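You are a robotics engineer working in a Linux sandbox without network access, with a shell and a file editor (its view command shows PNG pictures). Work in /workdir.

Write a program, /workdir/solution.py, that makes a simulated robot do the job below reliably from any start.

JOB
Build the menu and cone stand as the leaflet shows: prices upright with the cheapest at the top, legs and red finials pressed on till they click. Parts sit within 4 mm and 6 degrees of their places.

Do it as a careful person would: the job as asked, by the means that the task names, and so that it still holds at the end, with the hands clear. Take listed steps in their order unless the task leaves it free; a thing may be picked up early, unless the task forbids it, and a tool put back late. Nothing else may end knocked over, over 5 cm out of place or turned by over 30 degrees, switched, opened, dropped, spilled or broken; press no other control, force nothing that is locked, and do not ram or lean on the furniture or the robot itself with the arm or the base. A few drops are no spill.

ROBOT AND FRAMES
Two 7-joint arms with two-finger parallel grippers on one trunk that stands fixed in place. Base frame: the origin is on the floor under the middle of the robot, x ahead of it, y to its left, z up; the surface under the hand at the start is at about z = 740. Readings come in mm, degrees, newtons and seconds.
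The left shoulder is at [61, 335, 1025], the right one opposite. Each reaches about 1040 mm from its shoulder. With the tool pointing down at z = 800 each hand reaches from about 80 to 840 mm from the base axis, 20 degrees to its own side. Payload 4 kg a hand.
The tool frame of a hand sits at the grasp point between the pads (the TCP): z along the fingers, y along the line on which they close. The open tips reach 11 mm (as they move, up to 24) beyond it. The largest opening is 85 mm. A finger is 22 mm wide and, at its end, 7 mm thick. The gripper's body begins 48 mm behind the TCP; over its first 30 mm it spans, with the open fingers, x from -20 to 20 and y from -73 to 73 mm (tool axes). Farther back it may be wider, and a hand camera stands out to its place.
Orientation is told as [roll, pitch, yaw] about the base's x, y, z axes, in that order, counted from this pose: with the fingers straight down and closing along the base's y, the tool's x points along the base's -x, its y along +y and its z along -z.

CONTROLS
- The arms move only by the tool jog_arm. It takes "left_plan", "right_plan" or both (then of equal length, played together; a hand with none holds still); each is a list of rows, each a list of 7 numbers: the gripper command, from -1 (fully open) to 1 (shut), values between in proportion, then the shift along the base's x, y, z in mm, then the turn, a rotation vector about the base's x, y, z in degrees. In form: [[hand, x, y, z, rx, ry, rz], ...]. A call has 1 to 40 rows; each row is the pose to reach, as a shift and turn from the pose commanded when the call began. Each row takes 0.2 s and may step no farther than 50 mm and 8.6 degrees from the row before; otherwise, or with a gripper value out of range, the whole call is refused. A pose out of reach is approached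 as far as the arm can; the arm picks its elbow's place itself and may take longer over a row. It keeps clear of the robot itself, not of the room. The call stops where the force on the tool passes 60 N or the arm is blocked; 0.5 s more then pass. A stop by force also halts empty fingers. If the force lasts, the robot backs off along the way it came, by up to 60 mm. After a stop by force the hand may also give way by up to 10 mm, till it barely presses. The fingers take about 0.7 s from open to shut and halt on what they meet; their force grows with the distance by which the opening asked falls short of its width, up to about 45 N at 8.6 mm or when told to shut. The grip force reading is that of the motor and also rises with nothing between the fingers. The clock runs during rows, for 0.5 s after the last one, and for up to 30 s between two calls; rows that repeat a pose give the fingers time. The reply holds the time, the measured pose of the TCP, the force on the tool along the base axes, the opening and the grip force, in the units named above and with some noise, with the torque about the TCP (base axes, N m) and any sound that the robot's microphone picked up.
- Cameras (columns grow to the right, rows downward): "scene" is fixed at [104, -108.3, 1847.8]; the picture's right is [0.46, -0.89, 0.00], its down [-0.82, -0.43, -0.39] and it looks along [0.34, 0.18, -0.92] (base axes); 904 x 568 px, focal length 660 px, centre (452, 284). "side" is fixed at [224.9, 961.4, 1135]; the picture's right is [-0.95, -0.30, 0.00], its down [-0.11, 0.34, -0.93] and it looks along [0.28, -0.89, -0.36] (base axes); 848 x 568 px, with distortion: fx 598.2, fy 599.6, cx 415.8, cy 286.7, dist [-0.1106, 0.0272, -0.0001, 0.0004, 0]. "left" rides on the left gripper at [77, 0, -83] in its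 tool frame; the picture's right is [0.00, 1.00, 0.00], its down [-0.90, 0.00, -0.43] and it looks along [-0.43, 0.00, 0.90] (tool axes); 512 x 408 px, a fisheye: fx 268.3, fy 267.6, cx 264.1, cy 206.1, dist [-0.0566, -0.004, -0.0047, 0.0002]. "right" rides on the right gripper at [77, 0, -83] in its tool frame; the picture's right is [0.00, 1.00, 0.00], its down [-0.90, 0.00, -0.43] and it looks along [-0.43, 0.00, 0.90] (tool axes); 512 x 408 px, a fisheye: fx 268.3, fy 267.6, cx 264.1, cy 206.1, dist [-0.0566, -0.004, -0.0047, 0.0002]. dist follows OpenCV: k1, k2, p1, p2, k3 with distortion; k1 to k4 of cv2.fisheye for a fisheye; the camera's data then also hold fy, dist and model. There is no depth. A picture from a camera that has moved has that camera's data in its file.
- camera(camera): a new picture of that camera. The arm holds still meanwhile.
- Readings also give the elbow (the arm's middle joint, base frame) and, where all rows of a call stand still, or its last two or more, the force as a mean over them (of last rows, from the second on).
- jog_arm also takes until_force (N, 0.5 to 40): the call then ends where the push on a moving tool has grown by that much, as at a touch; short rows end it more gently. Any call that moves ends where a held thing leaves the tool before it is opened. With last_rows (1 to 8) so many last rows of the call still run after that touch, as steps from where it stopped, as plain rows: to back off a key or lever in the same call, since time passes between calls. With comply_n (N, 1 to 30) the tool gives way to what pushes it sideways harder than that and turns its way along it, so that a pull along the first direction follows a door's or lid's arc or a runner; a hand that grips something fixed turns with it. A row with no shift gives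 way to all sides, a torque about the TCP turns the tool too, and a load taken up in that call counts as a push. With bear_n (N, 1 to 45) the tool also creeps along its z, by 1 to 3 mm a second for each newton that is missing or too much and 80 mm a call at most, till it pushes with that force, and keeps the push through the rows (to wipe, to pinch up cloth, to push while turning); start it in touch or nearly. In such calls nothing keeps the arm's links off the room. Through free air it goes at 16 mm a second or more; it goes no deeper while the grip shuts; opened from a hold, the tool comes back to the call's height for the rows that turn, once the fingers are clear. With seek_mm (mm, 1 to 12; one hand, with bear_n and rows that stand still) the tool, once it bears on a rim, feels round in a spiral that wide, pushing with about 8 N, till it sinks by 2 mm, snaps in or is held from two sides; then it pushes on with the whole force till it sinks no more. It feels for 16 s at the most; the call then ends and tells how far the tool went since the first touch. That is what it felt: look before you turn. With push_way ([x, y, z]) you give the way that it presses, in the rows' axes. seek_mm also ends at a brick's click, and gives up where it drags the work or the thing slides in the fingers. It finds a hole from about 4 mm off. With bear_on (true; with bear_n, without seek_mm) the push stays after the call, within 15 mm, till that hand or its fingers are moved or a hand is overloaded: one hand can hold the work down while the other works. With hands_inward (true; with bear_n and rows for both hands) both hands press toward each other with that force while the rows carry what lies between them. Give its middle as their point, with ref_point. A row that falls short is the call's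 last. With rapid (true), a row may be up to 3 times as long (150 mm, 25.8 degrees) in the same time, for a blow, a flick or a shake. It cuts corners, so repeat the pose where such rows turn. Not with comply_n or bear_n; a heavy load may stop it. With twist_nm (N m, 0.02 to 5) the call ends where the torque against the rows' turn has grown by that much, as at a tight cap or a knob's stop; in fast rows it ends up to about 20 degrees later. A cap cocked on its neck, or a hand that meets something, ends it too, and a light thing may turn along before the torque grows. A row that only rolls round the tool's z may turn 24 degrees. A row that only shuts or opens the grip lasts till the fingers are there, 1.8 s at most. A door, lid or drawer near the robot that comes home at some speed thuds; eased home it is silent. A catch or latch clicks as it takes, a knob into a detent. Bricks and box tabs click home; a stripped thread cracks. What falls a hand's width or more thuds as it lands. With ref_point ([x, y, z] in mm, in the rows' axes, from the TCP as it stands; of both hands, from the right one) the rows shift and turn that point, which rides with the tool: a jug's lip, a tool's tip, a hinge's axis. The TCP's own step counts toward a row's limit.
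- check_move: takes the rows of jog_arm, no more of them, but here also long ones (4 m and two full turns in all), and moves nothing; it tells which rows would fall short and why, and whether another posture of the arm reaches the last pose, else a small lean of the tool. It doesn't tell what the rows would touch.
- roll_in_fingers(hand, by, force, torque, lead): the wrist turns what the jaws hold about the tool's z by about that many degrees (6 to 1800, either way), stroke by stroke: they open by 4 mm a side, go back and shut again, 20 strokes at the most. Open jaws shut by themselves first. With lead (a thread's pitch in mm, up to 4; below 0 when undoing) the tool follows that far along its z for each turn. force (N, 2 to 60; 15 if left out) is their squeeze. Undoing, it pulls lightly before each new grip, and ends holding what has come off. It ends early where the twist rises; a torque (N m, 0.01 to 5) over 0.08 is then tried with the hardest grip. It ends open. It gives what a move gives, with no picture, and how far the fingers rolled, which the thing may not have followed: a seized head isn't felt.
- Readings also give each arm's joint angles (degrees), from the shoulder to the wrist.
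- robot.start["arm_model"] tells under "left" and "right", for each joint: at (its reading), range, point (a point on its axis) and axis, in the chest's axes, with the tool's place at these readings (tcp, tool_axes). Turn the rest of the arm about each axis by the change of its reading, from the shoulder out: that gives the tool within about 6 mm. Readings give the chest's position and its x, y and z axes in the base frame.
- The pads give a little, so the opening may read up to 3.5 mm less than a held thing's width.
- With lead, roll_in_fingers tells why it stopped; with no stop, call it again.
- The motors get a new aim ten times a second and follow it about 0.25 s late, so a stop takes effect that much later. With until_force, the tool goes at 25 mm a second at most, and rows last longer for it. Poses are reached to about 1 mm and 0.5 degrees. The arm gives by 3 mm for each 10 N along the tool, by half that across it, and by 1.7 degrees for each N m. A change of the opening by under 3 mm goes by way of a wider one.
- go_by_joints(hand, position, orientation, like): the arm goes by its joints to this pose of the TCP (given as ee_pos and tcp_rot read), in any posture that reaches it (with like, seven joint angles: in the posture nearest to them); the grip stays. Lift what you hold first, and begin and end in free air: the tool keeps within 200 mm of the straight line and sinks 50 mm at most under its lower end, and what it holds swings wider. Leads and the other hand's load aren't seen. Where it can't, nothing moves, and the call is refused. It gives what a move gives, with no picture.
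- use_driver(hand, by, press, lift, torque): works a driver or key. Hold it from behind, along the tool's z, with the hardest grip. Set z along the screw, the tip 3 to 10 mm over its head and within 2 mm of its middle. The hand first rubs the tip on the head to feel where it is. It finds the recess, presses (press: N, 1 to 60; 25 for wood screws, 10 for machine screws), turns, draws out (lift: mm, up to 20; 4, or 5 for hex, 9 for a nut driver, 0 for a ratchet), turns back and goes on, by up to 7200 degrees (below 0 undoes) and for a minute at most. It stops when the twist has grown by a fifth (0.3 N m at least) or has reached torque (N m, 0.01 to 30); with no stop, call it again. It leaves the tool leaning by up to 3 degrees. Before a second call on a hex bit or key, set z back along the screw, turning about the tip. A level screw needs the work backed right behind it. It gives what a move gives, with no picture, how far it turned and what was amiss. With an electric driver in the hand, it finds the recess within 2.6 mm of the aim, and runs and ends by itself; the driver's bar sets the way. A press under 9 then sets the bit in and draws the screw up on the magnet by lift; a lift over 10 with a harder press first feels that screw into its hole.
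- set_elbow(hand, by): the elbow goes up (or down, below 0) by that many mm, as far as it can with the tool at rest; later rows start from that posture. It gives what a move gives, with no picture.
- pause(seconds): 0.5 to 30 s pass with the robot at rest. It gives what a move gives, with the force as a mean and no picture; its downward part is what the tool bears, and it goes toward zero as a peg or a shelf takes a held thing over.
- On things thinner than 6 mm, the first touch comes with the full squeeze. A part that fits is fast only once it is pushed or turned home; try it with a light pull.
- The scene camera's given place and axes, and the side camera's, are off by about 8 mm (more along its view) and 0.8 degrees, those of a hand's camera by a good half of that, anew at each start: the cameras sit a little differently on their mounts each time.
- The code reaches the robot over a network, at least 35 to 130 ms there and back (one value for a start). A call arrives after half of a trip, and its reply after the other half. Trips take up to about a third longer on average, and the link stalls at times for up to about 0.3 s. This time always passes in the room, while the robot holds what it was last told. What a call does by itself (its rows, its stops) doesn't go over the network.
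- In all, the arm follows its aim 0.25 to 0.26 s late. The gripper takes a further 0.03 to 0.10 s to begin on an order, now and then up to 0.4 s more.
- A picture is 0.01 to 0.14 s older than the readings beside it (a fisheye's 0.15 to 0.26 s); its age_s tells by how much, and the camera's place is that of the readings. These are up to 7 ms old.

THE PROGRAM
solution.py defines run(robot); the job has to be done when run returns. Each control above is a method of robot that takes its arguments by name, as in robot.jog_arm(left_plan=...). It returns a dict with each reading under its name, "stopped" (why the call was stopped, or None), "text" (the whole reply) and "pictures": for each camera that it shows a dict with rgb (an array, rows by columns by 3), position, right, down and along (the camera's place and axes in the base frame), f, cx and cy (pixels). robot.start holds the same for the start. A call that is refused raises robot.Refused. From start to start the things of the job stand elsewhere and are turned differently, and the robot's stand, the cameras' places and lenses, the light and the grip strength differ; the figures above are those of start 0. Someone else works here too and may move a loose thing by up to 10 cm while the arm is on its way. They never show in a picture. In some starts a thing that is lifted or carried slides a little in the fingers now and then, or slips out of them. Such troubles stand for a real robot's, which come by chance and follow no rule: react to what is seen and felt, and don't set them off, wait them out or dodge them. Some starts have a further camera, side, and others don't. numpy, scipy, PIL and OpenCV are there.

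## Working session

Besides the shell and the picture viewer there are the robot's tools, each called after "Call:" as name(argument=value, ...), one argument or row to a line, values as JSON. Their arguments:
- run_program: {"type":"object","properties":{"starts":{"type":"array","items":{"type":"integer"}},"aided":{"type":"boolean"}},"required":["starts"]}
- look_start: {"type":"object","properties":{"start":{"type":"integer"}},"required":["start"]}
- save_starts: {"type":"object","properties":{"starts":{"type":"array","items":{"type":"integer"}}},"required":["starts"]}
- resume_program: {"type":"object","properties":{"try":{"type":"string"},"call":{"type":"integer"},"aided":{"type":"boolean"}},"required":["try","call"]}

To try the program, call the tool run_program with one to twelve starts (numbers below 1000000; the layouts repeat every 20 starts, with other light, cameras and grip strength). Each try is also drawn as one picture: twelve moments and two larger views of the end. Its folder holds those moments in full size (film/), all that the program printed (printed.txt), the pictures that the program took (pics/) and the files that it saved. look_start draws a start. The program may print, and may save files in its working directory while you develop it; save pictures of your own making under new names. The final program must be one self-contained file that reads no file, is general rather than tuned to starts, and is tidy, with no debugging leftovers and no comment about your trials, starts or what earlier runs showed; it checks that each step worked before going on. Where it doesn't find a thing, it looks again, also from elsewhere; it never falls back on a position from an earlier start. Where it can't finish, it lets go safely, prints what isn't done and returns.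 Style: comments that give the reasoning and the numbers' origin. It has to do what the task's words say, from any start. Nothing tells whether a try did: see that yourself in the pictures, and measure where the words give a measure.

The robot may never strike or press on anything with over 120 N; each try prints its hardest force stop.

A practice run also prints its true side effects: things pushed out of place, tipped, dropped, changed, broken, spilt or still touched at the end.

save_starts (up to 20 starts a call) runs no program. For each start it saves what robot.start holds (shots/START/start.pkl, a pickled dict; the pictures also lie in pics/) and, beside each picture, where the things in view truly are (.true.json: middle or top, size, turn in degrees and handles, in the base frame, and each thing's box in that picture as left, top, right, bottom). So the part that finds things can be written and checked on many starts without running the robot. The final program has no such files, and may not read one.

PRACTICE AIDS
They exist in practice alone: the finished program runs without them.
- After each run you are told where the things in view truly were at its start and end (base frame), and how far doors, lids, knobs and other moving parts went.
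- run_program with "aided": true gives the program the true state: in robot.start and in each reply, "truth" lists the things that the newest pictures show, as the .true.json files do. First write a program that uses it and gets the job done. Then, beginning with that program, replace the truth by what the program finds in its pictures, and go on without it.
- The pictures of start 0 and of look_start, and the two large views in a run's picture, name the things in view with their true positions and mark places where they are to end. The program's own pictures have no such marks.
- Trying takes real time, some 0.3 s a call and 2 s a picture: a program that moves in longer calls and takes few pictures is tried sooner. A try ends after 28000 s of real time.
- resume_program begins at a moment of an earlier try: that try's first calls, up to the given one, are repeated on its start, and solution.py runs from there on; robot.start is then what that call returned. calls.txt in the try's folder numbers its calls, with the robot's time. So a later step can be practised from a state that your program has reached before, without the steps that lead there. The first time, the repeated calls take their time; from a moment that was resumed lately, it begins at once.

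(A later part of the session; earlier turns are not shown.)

Call:
run_program(
  starts=[61,68,79,60,63,64,66,69,72,74,75,78],
  aided=true,
)

```text
start 61: the program ran to its end; ended at 869 s after 527 calls; force stops 0; side effects: none; picture: runs/014_start61/film.png
truly, at the start (base frame, mm): menu stand foot middle [641.0, -187.0, 763.0], turned -91.0 degrees; grooved post middle [625.0, -480.0, 755.0], turned 90.0 degrees; grooved post middle [547.0, -527.0, 755.0], turned 90.0 degrees; white price slat middle [512.0, 193.0, 751.0], turned -97.0 degrees; yellow price slat middle [697.0, 205.0, 751.0], turned -85.0 degrees; orange price slat middle [436.0, 209.0, 751.0], turned -94.0 degrees; purple price slat middle [577.0, 272.0, 751.0], turned -86.0 degrees; brown price slat middle [370.0, 211.0, 751.0], turned 83.0 degrees; pink price slat middle [640.0, 188.0, 751.0], turned -88.0 degrees; top rail middle [513.0, 10.0, 768.0], turned -5.0 degrees; steel drip trough middle [487.0, -475.0, 748.0], turned -90.0 degrees; cone rail middle [787.0, -498.0, 747.0], turned 155.0 degrees; card cone middle [449.0, -75.0, 755.0], turned -90.0 degrees; card cone middle [449.0, -167.0, 755.0], turned -90.0 degrees; card cone middle [449.0, -259.0, 755.0], turned -90.0 degrees; red finial middle [426.0, -520.0, 752.0], turned -129.0 degrees
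truly, at the end (base frame, mm): menu stand foot middle [640.0, -187.0, 763.0], turned -91.0 degrees; grooved post middle [689.0, -293.0, 864.0], turned 89.0 degrees; grooved post middle [694.0, -83.0, 864.0], turned -92.0 degrees; white price slat middle [490.0, 155.0, 751.0], turned -98.0 degrees; yellow price slat middle [697.0, 205.0, 751.0], turned -85.0 degrees; orange price slat middle [436.0, 209.0, 751.0], turned -94.0 degrees; purple price slat middle [577.0, 272.0, 751.0], turned -86.0 degrees; brown price slat middle [370.0, 211.0, 751.0], turned 83.0 degrees; pink price slat middle [640.0, 143.0, 751.0], turned -88.0 degrees; top rail middle [691.0, -188.0, 978.0], turned 88.0 degrees; steel drip trough middle [597.0, -187.0, 778.0], turned 89.0 degrees; cone rail middle [597.0, -187.0, 832.0], turned -91.0 degrees; card cone middle [449.0, -75.0, 755.0], turned -90.0 degrees; card cone middle [488.0, -167.0, 755.0], turned -91.0 degrees; card cone middle [449.0, -259.0, 755.0], turned -90.0 degrees; red finial middle [689.0, -293.0, 979.0], turned 42.0 degrees
layout 1
[65] SETBACK the post is not where it was
[True, True, True, True, True, True] 0 [0.8 2.2 0. ]

start 68: the program ran to its end; ended at 843 s after 526 calls; force stops 0; side effects: none; picture: runs/014_start68/film.png
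truly, at the start (base frame, mm): menu stand foot middle [717.0, -23.0, 763.0], turned -14.0 degrees; grooved post middle [641.0, -318.0, 755.0], turned 89.0 degrees; grooved post middle [572.0, -279.0, 755.0], turned 93.0 degrees; white price slat middle [536.0, 388.0, 751.0], turned -82.0 degrees; yellow price slat middle [785.0, 292.0, 751.0], turned 88.0 degrees; orange price slat middle [419.0, 353.0, 751.0], turned -106.0 degrees; purple price slat middle [579.0, 360.0, 751.0], turned -89.0 degrees; brown price slat middle [481.0, 367.0, 751.0], turned -94.0 degrees; pink price slat middle [648.0, 354.0, 751.0], turned -86.0 degrees; top rail middle [608.0, 200.0, 768.0], turned -1.0 degrees; steel drip trough middle [465.0, -217.0, 748.0], turned 101.0 degrees; cone rail middle [795.0, -284.0, 747.0], turned -122.0 degrees; card cone middle [448.0, 125.0, 755.0], turned -90.0 degrees; card cone middle [448.0, 33.0, 755.0], turned -90.0 degrees; card cone middle [449.0, -59.0, 755.0], turned -90.0 degrees; red finial middle [391.0, -282.0, 752.0], turned -44.0 degrees
truly, at the end (base frame, mm): menu stand foot middle [713.0, -24.0, 763.0], turned -14.0 degrees; grooved post middle [624.0, 52.0, 864.0], turned -14.0 degrees; grooved post middle [828.0, 2.0, 864.0], turned 165.0 degrees; white price slat middle [536.0, 342.0, 751.0], turned -83.0 degrees; yellow price slat middle [785.0, 292.0, 751.0], turned 88.0 degrees; orange price slat middle [419.0, 353.0, 751.0], turned -106.0 degrees; purple price slat middle [579.0, 360.0, 751.0], turned -89.0 degrees; brown price slat middle [481.0, 367.0, 751.0], turned -94.0 degrees; pink price slat middle [649.0, 310.0, 751.0], turned -88.0 degrees; top rail middle [726.0, 27.0, 978.0], turned -14.0 degrees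; steel drip trough middle [705.0, -66.0, 778.0], turned -13.0 degrees; cone rail middle [704.0, -65.0, 832.0], turned 167.0 degrees; card cone middle [454.0, 107.0, 755.0], turned -74.0 degrees; card cone middle [448.0, 33.0, 755.0], turned -90.0 degrees; card cone middle [449.0, -59.0, 755.0], turned -90.0 degrees; red finial middle [624.0, 52.0, 979.0], turned 30.0 degrees
layout 8
[True, True, True, True, True, True] 0 [ 1.8 -1.4 -0. ]

start 79: the program ran to its end; ended at 941 s after 597 calls; force stops 0; side effects: none; picture: runs/014_start79/film.png
truly, at the start (base frame, mm): menu stand foot middle [686.0, -174.0, 763.0], turned -167.0 degrees; grooved post middle [642.0, -454.0, 755.0], turned 94.0 degrees; grooved post middle [531.0, -419.0, 755.0], turned 80.0 degrees; white price slat middle [462.0, 226.0, 751.0], turned -81.0 degrees; yellow price slat middle [673.0, 222.0, 751.0], turned -103.0 degrees; orange price slat middle [341.0, 236.0, 751.0], turned 81.0 degrees; purple price slat middle [524.0, 212.0, 751.0], turned -89.0 degrees; brown price slat middle [402.0, 191.0, 751.0], turned 82.0 degrees; pink price slat middle [579.0, 253.0, 751.0], turned -88.0 degrees; top rail middle [567.0, 70.0, 768.0], turned 3.0 degrees; steel drip trough middle [442.0, -381.0, 748.0], turned -89.0 degrees; cone rail middle [809.0, -424.0, 747.0], turned 29.0 degrees; card cone middle [398.0, -25.0, 755.0], turned -90.0 degrees; card cone middle [399.0, -117.0, 755.0], turned -90.0 degrees; card cone middle [399.0, -209.0, 755.0], turned -90.0 degrees; red finial middle [453.0, -519.0, 752.0], turned 47.0 degrees
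truly, at the end (base frame, mm): menu stand foot middle [685.0, -174.0, 763.0], turned -167.0 degrees; grooved post middle [799.0, -201.0, 864.0], turned -167.0 degrees; grooved post middle [594.0, -249.0, 864.0], turned 13.0 degrees; white price slat middle [463.0, 266.0, 751.0], turned -80.0 degrees; yellow price slat middle [673.0, 222.0, 751.0], turned -103.0 degrees; orange price slat middle [341.0, 236.0, 751.0], turned 81.0 degrees; purple price slat middle [524.0, 212.0, 751.0], turned -89.0 degrees; brown price slat middle [402.0, 191.0, 751.0], turned 82.0 degrees; pink price slat middle [601.0, 292.0, 751.0], turned -87.0 degrees; top rail middle [697.0, -224.0, 978.0], turned 13.0 degrees; steel drip trough middle [677.0, -133.0, 778.0], turned 13.0 degrees; cone rail middle [675.0, -133.0, 832.0], turned 13.0 degrees; card cone middle [398.0, -25.0, 755.0], turned -90.0 degrees; card cone middle [399.0, -117.0, 755.0], turned -90.0 degrees; card cone middle [432.0, -223.0, 755.0], turned -93.0 degrees; red finial middle [594.0, -249.0, 979.0], turned -154.0 degrees
layout 19
[359] SETBACK the trough is not where it was
[True, True, True, True, True, True] 0 [-2.   1.1 -0. ]

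start 60: the program ran to its end; ended at 1793 s after 1042 calls; force stops 0; side effects: none; picture: runs/014_start60/film.png
truly, at the start (base frame, mm): menu stand foot middle [524.0, 25.0, 763.0], turned -94.0 degrees; grooved post middle [528.0, -279.0, 755.0], turned 82.0 degrees; grooved post middle [452.0, -290.0, 755.0], turned 90.0 degrees; white price slat middle [422.0, 376.0, 751.0], turned -90.0 degrees; yellow price slat middle [613.0, 302.0, 751.0], turned -94.0 degrees; orange price slat middle [317.0, 425.0, 751.0], turned -108.0 degrees; purple price slat middle [472.0, 371.0, 751.0], turned -93.0 degrees; brown price slat middle [380.0, 370.0, 751.0], turned -90.0 degrees; pink price slat middle [533.0, 408.0, 751.0], turned -99.0 degrees; top rail middle [458.0, 233.0, 768.0], turned 0.0 degrees; steel drip trough middle [385.0, -321.0, 748.0], turned 85.0 degrees; cone rail middle [691.0, -209.0, 747.0], turned -105.0 degrees; card cone middle [348.0, 125.0, 755.0], turned -90.0 degrees; card cone middle [348.0, 33.0, 755.0], turned -90.0 degrees; card cone middle [349.0, -59.0, 755.0], turned -90.0 degrees; red finial middle [290.0, -265.0, 752.0], turned -137.0 degrees
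truly, at the end (base frame, mm): menu stand foot middle [524.0, 25.0, 763.0], turned -94.0 degrees; grooved post middle [584.0, 125.0, 864.0], turned -94.0 degrees; grooved post middle [568.0, -84.0, 864.0], turned 85.0 degrees; white price slat middle [422.0, 376.0, 751.0], turned -90.0 degrees; yellow price slat middle [613.0, 302.0, 751.0], turned -94.0 degrees; orange price slat middle [317.0, 425.0, 751.0], turned -108.0 degrees; purple price slat middle [472.0, 371.0, 751.0], turned -93.0 degrees; brown price slat middle [577.0, 22.0, 849.0], turned -94.0 degrees; pink price slat middle [576.0, 22.0, 827.0], turned 86.0 degrees; top rail middle [575.0, 21.0, 978.0], turned 86.0 degrees; steel drip trough middle [483.0, 28.0, 778.0], turned -94.0 degrees; cone rail middle [482.0, 28.0, 832.0], turned -95.0 degrees; card cone middle [348.0, 125.0, 755.0], turned -90.0 degrees; card cone middle [463.0, -15.0, 855.0], turned -5.0 degrees; card cone middle [349.0, -59.0, 755.0], turned -90.0 degrees; red finial middle [568.0, -84.0, 979.0], turned -61.0 degrees
layout 0
[339] SETBACK the brown slat is nowhere to be seen
[838] SETBACK the cone is nowhere to be seen
[921] SETBACK the cone is nowhere to be seen
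[1040] SETBACK the cone is nowhere to be seen
True cone 0

start 63: the program ran to its end; ended at 466 s after 301 calls; force stops 0; side effects: ms header is still touched; picture: runs/014_start63/film.png
truly, at the start (base frame, mm): menu stand foot middle [513.0, -9.0, 763.0], turned -93.0 degrees; grooved post middle [579.0, -370.0, 755.0], turned 108.0 degrees; grooved post middle [469.0, -301.0, 755.0], turned 102.0 degrees; white price slat middle [439.0, 362.0, 751.0], turned -83.0 degrees; yellow price slat middle [601.0, 314.0, 751.0], turned -91.0 degrees; orange price slat middle [297.0, 405.0, 751.0], turned 88.0 degrees; purple price slat middle [491.0, 313.0, 751.0], turned 90.0 degrees; brown price slat middle [336.0, 325.0, 751.0], turned -89.0 degrees; pink price slat middle [559.0, 346.0, 751.0], turned -90.0 degrees; top rail middle [468.0, 168.0, 768.0], turned -2.0 degrees; steel drip trough middle [380.0, -338.0, 748.0], turned -96.0 degrees; cone rail middle [759.0, -177.0, 747.0], turned -95.0 degrees; card cone middle [348.0, 75.0, 755.0], turned -90.0 degrees; card cone middle [348.0, -17.0, 755.0], turned -90.0 degrees; card cone middle [348.0, -109.0, 755.0], turned -90.0 degrees; red finial middle [288.0, -340.0, 752.0], turned -64.0 degrees
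truly, at the end (base frame, mm): menu stand foot middle [513.0, -9.0, 763.0], turned -93.0 degrees; grooved post middle [570.0, 94.0, 864.0], turned -92.0 degrees; grooved post middle [560.0, -116.0, 864.0], turned 88.0 degrees; white price slat middle [439.0, 362.0, 751.0], turned -83.0 degrees; yellow price slat middle [601.0, 314.0, 751.0], turned -91.0 degrees; orange price slat middle [297.0, 405.0, 751.0], turned 88.0 degrees; purple price slat middle [489.0, 313.0, 751.0], turned 89.0 degrees; brown price slat middle [566.0, -10.0, 827.0], turned -93.0 degrees; pink price slat middle [518.0, 324.0, 746.0], turned -98.0 degrees; top rail middle [470.0, 158.0, 844.0], turned -3.0 degrees; steel drip trough middle [380.0, -338.0, 748.0], turned -96.0 degrees; cone rail middle [759.0, -177.0, 747.0], turned -95.0 degrees; card cone middle [348.0, 75.0, 755.0], turned -90.0 degrees; card cone middle [348.0, -17.0, 755.0], turned -90.0 degrees; card cone middle [348.0, -109.0, 755.0], turned -90.0 degrees; red finial middle [288.0, -340.0, 752.0], turned -64.0 degrees
layout 3
[254] SETBACK the fingers missed the top rail
[301] SETBACK the left arm finds no way
[301] SETBACK there is no room to put the top rail down
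[301] SETBACK the left arm finds no way
[301] SETBACK there is no room to put the top rail down
False top rail 0

start 64: the program ran to its end; ended at 1189 s after 723 calls; force stops 0; side effects: none; picture: runs/014_start64/film.png
truly, at the start (base frame, mm): menu stand foot middle [544.0, -66.0, 763.0], turned -81.0 degrees; grooved post middle [607.0, -386.0, 755.0], turned 110.0 degrees; grooved post middle [464.0, -359.0, 755.0], turned 80.0 degrees; white price slat middle [621.0, 283.0, 751.0], turned 85.0 degrees; yellow price slat middle [560.0, 253.0, 751.0], turned -92.0 degrees; orange price slat middle [324.0, 262.0, 751.0], turned -81.0 degrees; purple price slat middle [486.0, 265.0, 751.0], turned -90.0 degrees; brown price slat middle [423.0, 334.0, 751.0], turned 89.0 degrees; pink price slat middle [527.0, 277.0, 751.0], turned -89.0 degrees; top rail middle [409.0, 123.0, 768.0], turned -4.0 degrees; steel drip trough middle [377.0, -349.0, 748.0], turned -92.0 degrees; cone rail middle [802.0, -375.0, 747.0], turned -63.0 degrees; card cone middle [348.0, 25.0, 755.0], turned -90.0 degrees; card cone middle [349.0, -67.0, 755.0], turned -90.0 degrees; card cone middle [349.0, -159.0, 755.0], turned -90.0 degrees; red finial middle [296.0, -443.0, 752.0], turned 5.0 degrees
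truly, at the end (base frame, mm): menu stand foot middle [544.0, -66.0, 763.0], turned -81.0 degrees; grooved post middle [579.0, 46.0, 864.0], turned -80.0 degrees; grooved post middle [612.0, -162.0, 864.0], turned 99.0 degrees; white price slat middle [621.0, 283.0, 751.0], turned 85.0 degrees; yellow price slat middle [560.0, 253.0, 751.0], turned -92.0 degrees; orange price slat middle [324.0, 262.0, 751.0], turned -81.0 degrees; purple price slat middle [486.0, 265.0, 751.0], turned -90.0 degrees; brown price slat middle [595.0, -58.0, 849.0], turned 99.0 degrees; pink price slat middle [596.0, -59.0, 827.0], turned 99.0 degrees; top rail middle [594.0, -58.0, 978.0], turned -81.0 degrees; steel drip trough middle [503.0, -72.0, 778.0], turned -81.0 degrees; cone rail middle [503.0, -73.0, 832.0], turned 99.0 degrees; card cone middle [493.0, -6.0, 831.0], turned -169.0 degrees; card cone middle [514.0, -142.0, 832.0], turned 16.0 degrees; card cone middle [503.0, -75.0, 832.0], turned -37.0 degrees; red finial middle [579.0, 46.0, 979.0], turned 24.0 degrees
layout 4
[216] SETBACK the brown slat is not where it was
True None 0

start 66: the program ran to its end; ended at 1537 s after 914 calls; force stops 0; side effects: none; picture: runs/014_start66/film.png
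truly, at the start (base frame, mm): menu stand foot middle [481.0, -37.0, 763.0], turned -94.0 degrees; grooved post middle [529.0, -353.0, 755.0], turned 95.0 degrees; grooved post middle [435.0, -329.0, 755.0], turned 71.0 degrees; white price slat middle [375.0, 345.0, 751.0], turned -85.0 degrees; yellow price slat middle [424.0, 168.0, 751.0], turned 169.0 degrees; orange price slat middle [284.0, 408.0, 751.0], turned 96.0 degrees; purple price slat middle [426.0, 339.0, 751.0], turned 82.0 degrees; brown price slat middle [333.0, 310.0, 751.0], turned -91.0 degrees; pink price slat middle [494.0, 320.0, 751.0], turned -89.0 degrees; top rail middle [587.0, 272.0, 768.0], turned -94.0 degrees; steel drip trough middle [325.0, -354.0, 748.0], turned -88.0 degrees; cone rail middle [687.0, -353.0, 747.0], turned -116.0 degrees; card cone middle [298.0, 75.0, 755.0], turned -90.0 degrees; card cone middle [298.0, -17.0, 755.0], turned -90.0 degrees; card cone middle [299.0, -109.0, 755.0], turned -90.0 degrees; red finial middle [264.0, -361.0, 752.0], turned -82.0 degrees
truly, at the end (base frame, mm): menu stand foot middle [481.0, -37.0, 763.0], turned -94.0 degrees; grooved post middle [540.0, 64.0, 864.0], turned -94.0 degrees; grooved post middle [525.0, -145.0, 864.0], turned 86.0 degrees; white price slat middle [375.0, 345.0, 751.0], turned -85.0 degrees; yellow price slat middle [411.0, 145.0, 751.0], turned 161.0 degrees; orange price slat middle [284.0, 408.0, 751.0], turned 96.0 degrees; purple price slat middle [426.0, 339.0, 751.0], turned 82.0 degrees; brown price slat middle [533.0, -40.0, 849.0], turned -94.0 degrees; pink price slat middle [532.0, -40.0, 827.0], turned 86.0 degrees; top rail middle [533.0, -41.0, 978.0], turned -94.0 degrees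; steel drip trough middle [440.0, -35.0, 778.0], turned -95.0 degrees; cone rail middle [439.0, -34.0, 832.0], turned 86.0 degrees; card cone middle [434.0, -101.0, 831.0], turned 34.0 degrees; card cone middle [440.0, -33.0, 832.0], turned 9.0 degrees; card cone middle [443.0, 34.0, 831.0], turned -161.0 degrees; red finial middle [540.0, 64.0, 979.0], turned -93.0 degrees
layout 6
[674] SETBACK the fingers missed the cone rail
True None 0

start 69: the program ran to its end; ended at 1193 s after 739 calls; force stops 0; side effects: none; picture: runs/014_start69/film.png
truly, at the start (base frame, mm): menu stand foot middle [542.0, -74.0, 763.0], turned -78.0 degrees; grooved post middle [548.0, -393.0, 755.0], turned 74.0 degrees; grooved post middle [451.0, -384.0, 755.0], turned 91.0 degrees; white price slat middle [440.0, 283.0, 751.0], turned -89.0 degrees; yellow price slat middle [557.0, 334.0, 751.0], turned 106.0 degrees; orange price slat middle [271.0, 329.0, 751.0], turned -81.0 degrees; purple price slat middle [483.0, 275.0, 751.0], turned -97.0 degrees; brown price slat middle [375.0, 316.0, 751.0], turned -108.0 degrees; pink price slat middle [634.0, 278.0, 751.0], turned 101.0 degrees; top rail middle [490.0, 109.0, 768.0], turned 2.0 degrees; steel drip trough middle [374.0, -389.0, 748.0], turned -98.0 degrees; cone rail middle [696.0, -418.0, 747.0], turned -63.0 degrees; card cone middle [348.0, 25.0, 755.0], turned -90.0 degrees; card cone middle [348.0, -67.0, 755.0], turned -90.0 degrees; card cone middle [348.0, -159.0, 755.0], turned -90.0 degrees; red finial middle [252.0, -462.0, 752.0], turned -69.0 degrees
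truly, at the end (base frame, mm): menu stand foot middle [542.0, -74.0, 763.0], turned -78.0 degrees; grooved post middle [570.0, 39.0, 864.0], turned -78.0 degrees; grooved post middle [615.0, -166.0, 864.0], turned 102.0 degrees; white price slat middle [440.0, 283.0, 751.0], turned -89.0 degrees; yellow price slat middle [557.0, 334.0, 751.0], turned 106.0 degrees; orange price slat middle [271.0, 329.0, 751.0], turned -81.0 degrees; purple price slat middle [483.0, 275.0, 751.0], turned -97.0 degrees; brown price slat middle [593.0, -63.0, 849.0], turned -78.0 degrees; pink price slat middle [592.0, -63.0, 827.0], turned 102.0 degrees; top rail middle [594.0, -64.0, 978.0], turned 102.0 degrees; steel drip trough middle [374.0, -389.0, 748.0], turned -98.0 degrees; cone rail middle [696.0, -418.0, 747.0], turned -63.0 degrees; card cone middle [348.0, 25.0, 755.0], turned -90.0 degrees; card cone middle [347.0, -57.0, 755.0], turned -91.0 degrees; card cone middle [348.0, -159.0, 755.0], turned -90.0 degrees; red finial middle [570.0, 39.0, 979.0], turned -114.0 degrees
layout 9
[569] SETBACK the leg is nowhere to be seen
[653] SETBACK the leg is nowhere to be seen
[737] SETBACK the leg is nowhere to be seen
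True leg 0

start 72: the program ran to its end; ended at 1985 s after 1144 calls; force stops 0; side effects: ms finial0 on the floor; picture: runs/014_start72/film.png
truly, at the start (base frame, mm): menu stand foot middle [477.0, -83.0, 763.0], turned -91.0 degrees; grooved post middle [478.0, -363.0, 755.0], turned 90.0 degrees; grooved post middle [400.0, -353.0, 755.0], turned 94.0 degrees; white price slat middle [371.0, 284.0, 751.0], turned 112.0 degrees; yellow price slat middle [577.0, 353.0, 751.0], turned -83.0 degrees; orange price slat middle [285.0, 260.0, 751.0], turned -90.0 degrees; purple price slat middle [592.0, 56.0, 751.0], turned -87.0 degrees; brown price slat middle [242.0, 305.0, 751.0], turned 80.0 degrees; pink price slat middle [465.0, 388.0, 751.0], turned 78.0 degrees; top rail middle [435.0, 158.0, 768.0], turned 0.0 degrees; steel drip trough middle [315.0, -392.0, 748.0], turned -98.0 degrees; cone rail middle [719.0, -390.0, 747.0], turned 173.0 degrees; card cone middle [298.0, 25.0, 755.0], turned -90.0 degrees; card cone middle [299.0, -67.0, 755.0], turned -90.0 degrees; card cone middle [299.0, -159.0, 755.0], turned -90.0 degrees; red finial middle [209.0, -391.0, 752.0], turned -114.0 degrees
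truly, at the end (base frame, mm): menu stand foot middle [477.0, -83.0, 763.0], turned -91.0 degrees; grooved post middle [531.0, 18.0, 864.0], turned 89.0 degrees; grooved post middle [524.0, -349.0, 755.0], turned -91.0 degrees; white price slat middle [371.0, 284.0, 751.0], turned 112.0 degrees; yellow price slat middle [577.0, 352.0, 751.0], turned -83.0 degrees; orange price slat middle [285.0, 260.0, 751.0], turned -90.0 degrees; purple price slat middle [590.0, 54.0, 751.0], turned -87.0 degrees; brown price slat middle [529.0, -94.0, 807.0], turned 89.0 degrees; pink price slat middle [529.0, -92.0, 785.0], turned -91.0 degrees; top rail middle [531.0, -92.0, 960.0], turned 89.0 degrees; steel drip trough middle [315.0, -392.0, 748.0], turned -98.0 degrees; cone rail middle [719.0, -390.0, 747.0], turned 173.0 degrees; card cone middle [298.0, 25.0, 755.0], turned -90.0 degrees; card cone middle [299.0, -67.0, 755.0], turned -90.0 degrees; card cone middle [299.0, -159.0, 755.0], turned -90.0 degrees; red finial middle [117.0, -232.0, 13.0], turned 63.0 degrees
layout 12
[521] SETBACK the pink slat does not go in
[664] SETBACK the pink slat does not go in
[974] SETBACK the finial is nowhere to be seen
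[1057] SETBACK the finial is nowhere to be seen
[1142] SETBACK the finial is nowhere to be seen
True finial 0

start 74: the program ran to its end; ended at 788 s after 510 calls; force stops 0; side effects: none; picture: runs/014_start74/film.png
truly, at the start (base frame, mm): menu stand foot middle [538.0, 0.0, 763.0], turned -99.0 degrees; grooved post middle [582.0, -305.0, 755.0], turned 83.0 degrees; grooved post middle [461.0, -299.0, 755.0], turned 89.0 degrees; white price slat middle [441.0, 410.0, 751.0], turned -93.0 degrees; yellow price slat middle [630.0, 381.0, 751.0], turned -111.0 degrees; orange price slat middle [313.0, 363.0, 751.0], turned -96.0 degrees; purple price slat middle [479.0, 360.0, 751.0], turned -89.0 degrees; brown price slat middle [397.0, 374.0, 751.0], turned -92.0 degrees; pink price slat middle [546.0, 396.0, 751.0], turned -84.0 degrees; top rail middle [527.0, 228.0, 768.0], turned 2.0 degrees; steel drip trough middle [379.0, -334.0, 748.0], turned -97.0 degrees; cone rail middle [723.0, -296.0, 747.0], turned -102.0 degrees; card cone middle [348.0, 125.0, 755.0], turned -90.0 degrees; card cone middle [348.0, 33.0, 755.0], turned -90.0 degrees; card cone middle [348.0, -59.0, 755.0], turned -90.0 degrees; red finial middle [276.0, -323.0, 752.0], turned -34.0 degrees
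truly, at the end (base frame, mm): menu stand foot middle [538.0, 0.0, 763.0], turned -99.0 degrees; grooved post middle [606.0, 95.0, 864.0], turned -99.0 degrees; grooved post middle [572.0, -112.0, 864.0], turned 81.0 degrees; white price slat middle [441.0, 410.0, 751.0], turned -93.0 degrees; yellow price slat middle [630.0, 381.0, 751.0], turned -111.0 degrees; orange price slat middle [313.0, 363.0, 751.0], turned -96.0 degrees; purple price slat middle [479.0, 367.0, 751.0], turned -89.0 degrees; brown price slat middle [588.0, -8.0, 849.0], turned -99.0 degrees; pink price slat middle [589.0, -10.0, 827.0], turned 81.0 degrees; top rail middle [467.0, 241.0, 752.0], turned 4.0 degrees; steel drip trough middle [379.0, -334.0, 748.0], turned -97.0 degrees; cone rail middle [723.0, -296.0, 747.0], turned -102.0 degrees; card cone middle [348.0, 125.0, 755.0], turned -90.0 degrees; card cone middle [348.0, 33.0, 755.0], turned -90.0 degrees; card cone middle [348.0, -59.0, 755.0], turned -90.0 degrees; red finial middle [276.0, -323.0, 752.0], turned -34.0 degrees
layout 14
[340] SETBACK the top rail is nowhere to be seen
[424] SETBACK the top rail is nowhere to be seen
[508] SETBACK the top rail is nowhere to be seen
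True top rail 0

start 75: the program ran to its end; ended at 1049 s after 616 calls; force stops 0; side effects: none; picture: runs/014_start75/film.png
truly, at the start (base frame, mm): menu stand foot middle [503.0, -190.0, 763.0], turned -88.0 degrees; grooved post middle [508.0, -522.0, 755.0], turned 84.0 degrees; grooved post middle [412.0, -507.0, 755.0], turned 93.0 degrees; white price slat middle [379.0, 200.0, 751.0], turned -100.0 degrees; yellow price slat middle [547.0, 273.0, 751.0], turned 74.0 degrees; orange price slat middle [268.0, 154.0, 751.0], turned -86.0 degrees; purple price slat middle [438.0, 159.0, 751.0], turned -88.0 degrees; brown price slat middle [318.0, 158.0, 751.0], turned -91.0 degrees; pink price slat middle [471.0, 203.0, 751.0], turned -89.0 degrees; top rail middle [381.0, 13.0, 768.0], turned 1.0 degrees; steel drip trough middle [327.0, -426.0, 748.0], turned 86.0 degrees; cone rail middle [714.0, -459.0, 747.0], turned 76.0 degrees; card cone middle [299.0, -75.0, 755.0], turned -90.0 degrees; card cone middle [299.0, -167.0, 755.0], turned -90.0 degrees; card cone middle [299.0, -259.0, 755.0], turned -90.0 degrees; red finial middle [328.0, -549.0, 752.0], turned -178.0 degrees
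truly, at the end (base frame, mm): menu stand foot middle [503.0, -190.0, 763.0], turned -88.0 degrees; grooved post middle [552.0, -83.0, 864.0], turned -88.0 degrees; grooved post middle [559.0, -293.0, 864.0], turned 92.0 degrees; white price slat middle [379.0, 200.0, 751.0], turned -100.0 degrees; yellow price slat middle [547.0, 273.0, 751.0], turned 74.0 degrees; orange price slat middle [268.0, 154.0, 751.0], turned -86.0 degrees; purple price slat middle [438.0, 159.0, 751.0], turned -88.0 degrees; brown price slat middle [556.0, -187.0, 849.0], turned -88.0 degrees; pink price slat middle [555.0, -187.0, 827.0], turned -88.0 degrees; top rail middle [330.0, -120.0, 752.0], turned -81.0 degrees; steel drip trough middle [327.0, -426.0, 748.0], turned 86.0 degrees; cone rail middle [714.0, -459.0, 747.0], turned 76.0 degrees; card cone middle [234.0, -68.0, 756.0], turned 57.0 degrees; card cone middle [250.0, -183.0, 755.0], turned -81.0 degrees; card cone middle [299.0, -259.0, 755.0], turned -90.0 degrees; red finial middle [328.0, -549.0, 752.0], turned -178.0 degrees
layout 15
[116] SETBACK the post is not seen in its seat
[427] SETBACK the top rail is nowhere to be seen
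[529] SETBACK the top rail is nowhere to be seen
[614] SETBACK the top rail is nowhere to be seen
True top rail 0

start 78: the program ran to its end; ended at 1360 s after 796 calls; force stops 0; side effects: ms cone0 on the floor; picture: runs/014_start78/film.png
truly, at the start (base frame, mm): menu stand foot middle [575.0, -118.0, 763.0], turned -85.0 degrees; grooved post middle [642.0, -409.0, 755.0], turned 108.0 degrees; grooved post middle [544.0, -438.0, 755.0], turned 90.0 degrees; white price slat middle [495.0, 245.0, 751.0], turned -91.0 degrees; yellow price slat middle [649.0, 232.0, 751.0], turned -77.0 degrees; orange price slat middle [348.0, 230.0, 751.0], turned -104.0 degrees; purple price slat middle [537.0, 230.0, 751.0], turned -95.0 degrees; brown price slat middle [430.0, 237.0, 751.0], turned -86.0 degrees; pink price slat middle [584.0, 242.0, 751.0], turned -91.0 degrees; top rail middle [509.0, 66.0, 768.0], turned -3.0 degrees; steel drip trough middle [432.0, -386.0, 748.0], turned 88.0 degrees; cone rail middle [794.0, -262.0, 747.0], turned 96.0 degrees; card cone middle [398.0, -25.0, 755.0], turned -90.0 degrees; card cone middle [399.0, -117.0, 755.0], turned -90.0 degrees; card cone middle [399.0, -209.0, 755.0], turned -90.0 degrees; red finial middle [451.0, -523.0, 752.0], turned 180.0 degrees
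truly, at the end (base frame, mm): menu stand foot middle [575.0, -118.0, 763.0], turned -85.0 degrees; grooved post middle [635.0, -218.0, 864.0], turned 95.0 degrees; grooved post middle [618.0, -9.0, 864.0], turned -86.0 degrees; white price slat middle [495.0, 245.0, 751.0], turned -91.0 degrees; yellow price slat middle [649.0, 232.0, 751.0], turned -77.0 degrees; orange price slat middle [348.0, 230.0, 751.0], turned -104.0 degrees; purple price slat middle [537.0, 230.0, 751.0], turned -95.0 degrees; brown price slat middle [626.0, -113.0, 849.0], turned -85.0 degrees; pink price slat middle [626.0, -114.0, 827.0], turned -85.0 degrees; top rail middle [627.0, -114.0, 978.0], turned 95.0 degrees; steel drip trough middle [534.0, -120.0, 778.0], turned -85.0 degrees; cone rail middle [533.0, -122.0, 832.0], turned -85.0 degrees; card cone middle [285.0, -82.0, 57.0], turned 67.0 degrees; card cone middle [399.0, -117.0, 755.0], turned -90.0 degrees; card cone middle [399.0, -209.0, 755.0], turned -90.0 degrees; red finial middle [635.0, -218.0, 979.0], turned 21.0 degrees
layout 18
[676] SETBACK the cone is nowhere to be seen
[794] SETBACK the cone is nowhere to be seen
True cone 0
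```

```bash
cd /workdir; ls; ls src dev runs | head -150; wc -l src/*.py; cat dev/build.sh dev/n.sh
```

```text
__pycache__
dev
pics
runs
shots
solution.py
src
start0
dev:
ba.py
ba2.py
build.sh
c1.pkl
c2.pkl
cache_005_start0.pkl
cache_006_start1.pkl
cache_006_start13.pkl
cache_006_start19.pkl
cache_006_start7.pkl
cache_006_start8.pkl
cache_007_start12.pkl
cache_007_start15.pkl
cache_007_start16.pkl
cache_007_start2.pkl
cache_007_start3.pkl
cache_007_start4.pkl
cache_007_start6.pkl
cache_007_start9.pkl
calls.py
col.py
common.py
crop.py
dims.py
dump.py
ed.py
holdpic.py
k0.py
lib0.py
m0r.npy
mk_resume.py
mont.py
n.sh
pics.py
rec.py
rect.py
sc0.png
sc1.png
sc2.png
sc3.png
sc4.png
shade_data.pkl
snaps_008_start0.pkl
snaps_008_start3.pkl
src_009
src_010
src_011
t.png
t0.py
t1.py
t2.png
t2.py
t3.py
t_conf.py
t_conf2.py
t_dry.py
t_faces.py
t_fall.py
t_fall2.py
t_fin.py
t_fin0.py
t_hold.py
t_hold2.py
t_kin.py
t_loc.py
t_loc2.py
t_moves.py
t_plan.py
t_rep.py
t_search.py
t_seat.py
t_short.py
t_size.py
t_slide.py
t_stock.py
t_text.py
x_drop.py
x_job.py
x_resume.py
x_survey.py

runs:
002_start0
003_start0
004_start0
005_start0
005_start8
006_start1
006_start13
006_start19
006_start2
006_start7
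006_start8
007_start12
007_start15
007_start16
007_start2
007_start3
007_start4
007_start6
007_start9
008_start0
008_start3
009_start21
009_start22
009_start23
009_start24
009_start25
009_start27
009_start28
009_start30
009_start31
009_start33
009_start36
009_start39
010_start40
010_start42
010_start43
010_start44
010_start45
010_start46
010_start47
010_start50
010_start51
010_start52
010_start55
011_start101
011_start102
011_start105
011_start107
011_start108
011_start110
011_start111
011_start113
011_start114
011_start116
011_start117
011_start119
012_start119
013_start107
014_start60
014_start61
014_start63
014_start64
014_start66
014_start68
014_start69
014_start72
014_start74
   168 src/10_geometry.py
   216 src/20_shapes.py
   268 src/30_vision.py
   405 src/40_search.py
   138 src/50_kinematics.py
   271 src/60_arm.py
   276 src/70_grasps.py
   276 src/80_bench.py
   432 src/90_job.py
  2450 total
#!/bin/bash
# build.sh [extra files] : concatenates src + extras into solution.py
cd /workdir; cat src/[0-9]*.py "$@" > solution.py; python3 -m py_compile solution.py && wc -l solution.py
#!/bin/bash
# n.sh run from to
awk -v a=$2 -v b=$3 '{n=substr($1,2)+0} n>=a&&n<=b' runs/$1/notes.txt | grep -v "${4:-in True\| check \|  try\|hold unsure\| install [0-9.]*$\| slid \[[-0-9. ]*\] [01] }" | uniq -f1 | cut -c1-140 | sed 's/array//g; s/  */ /g'
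```

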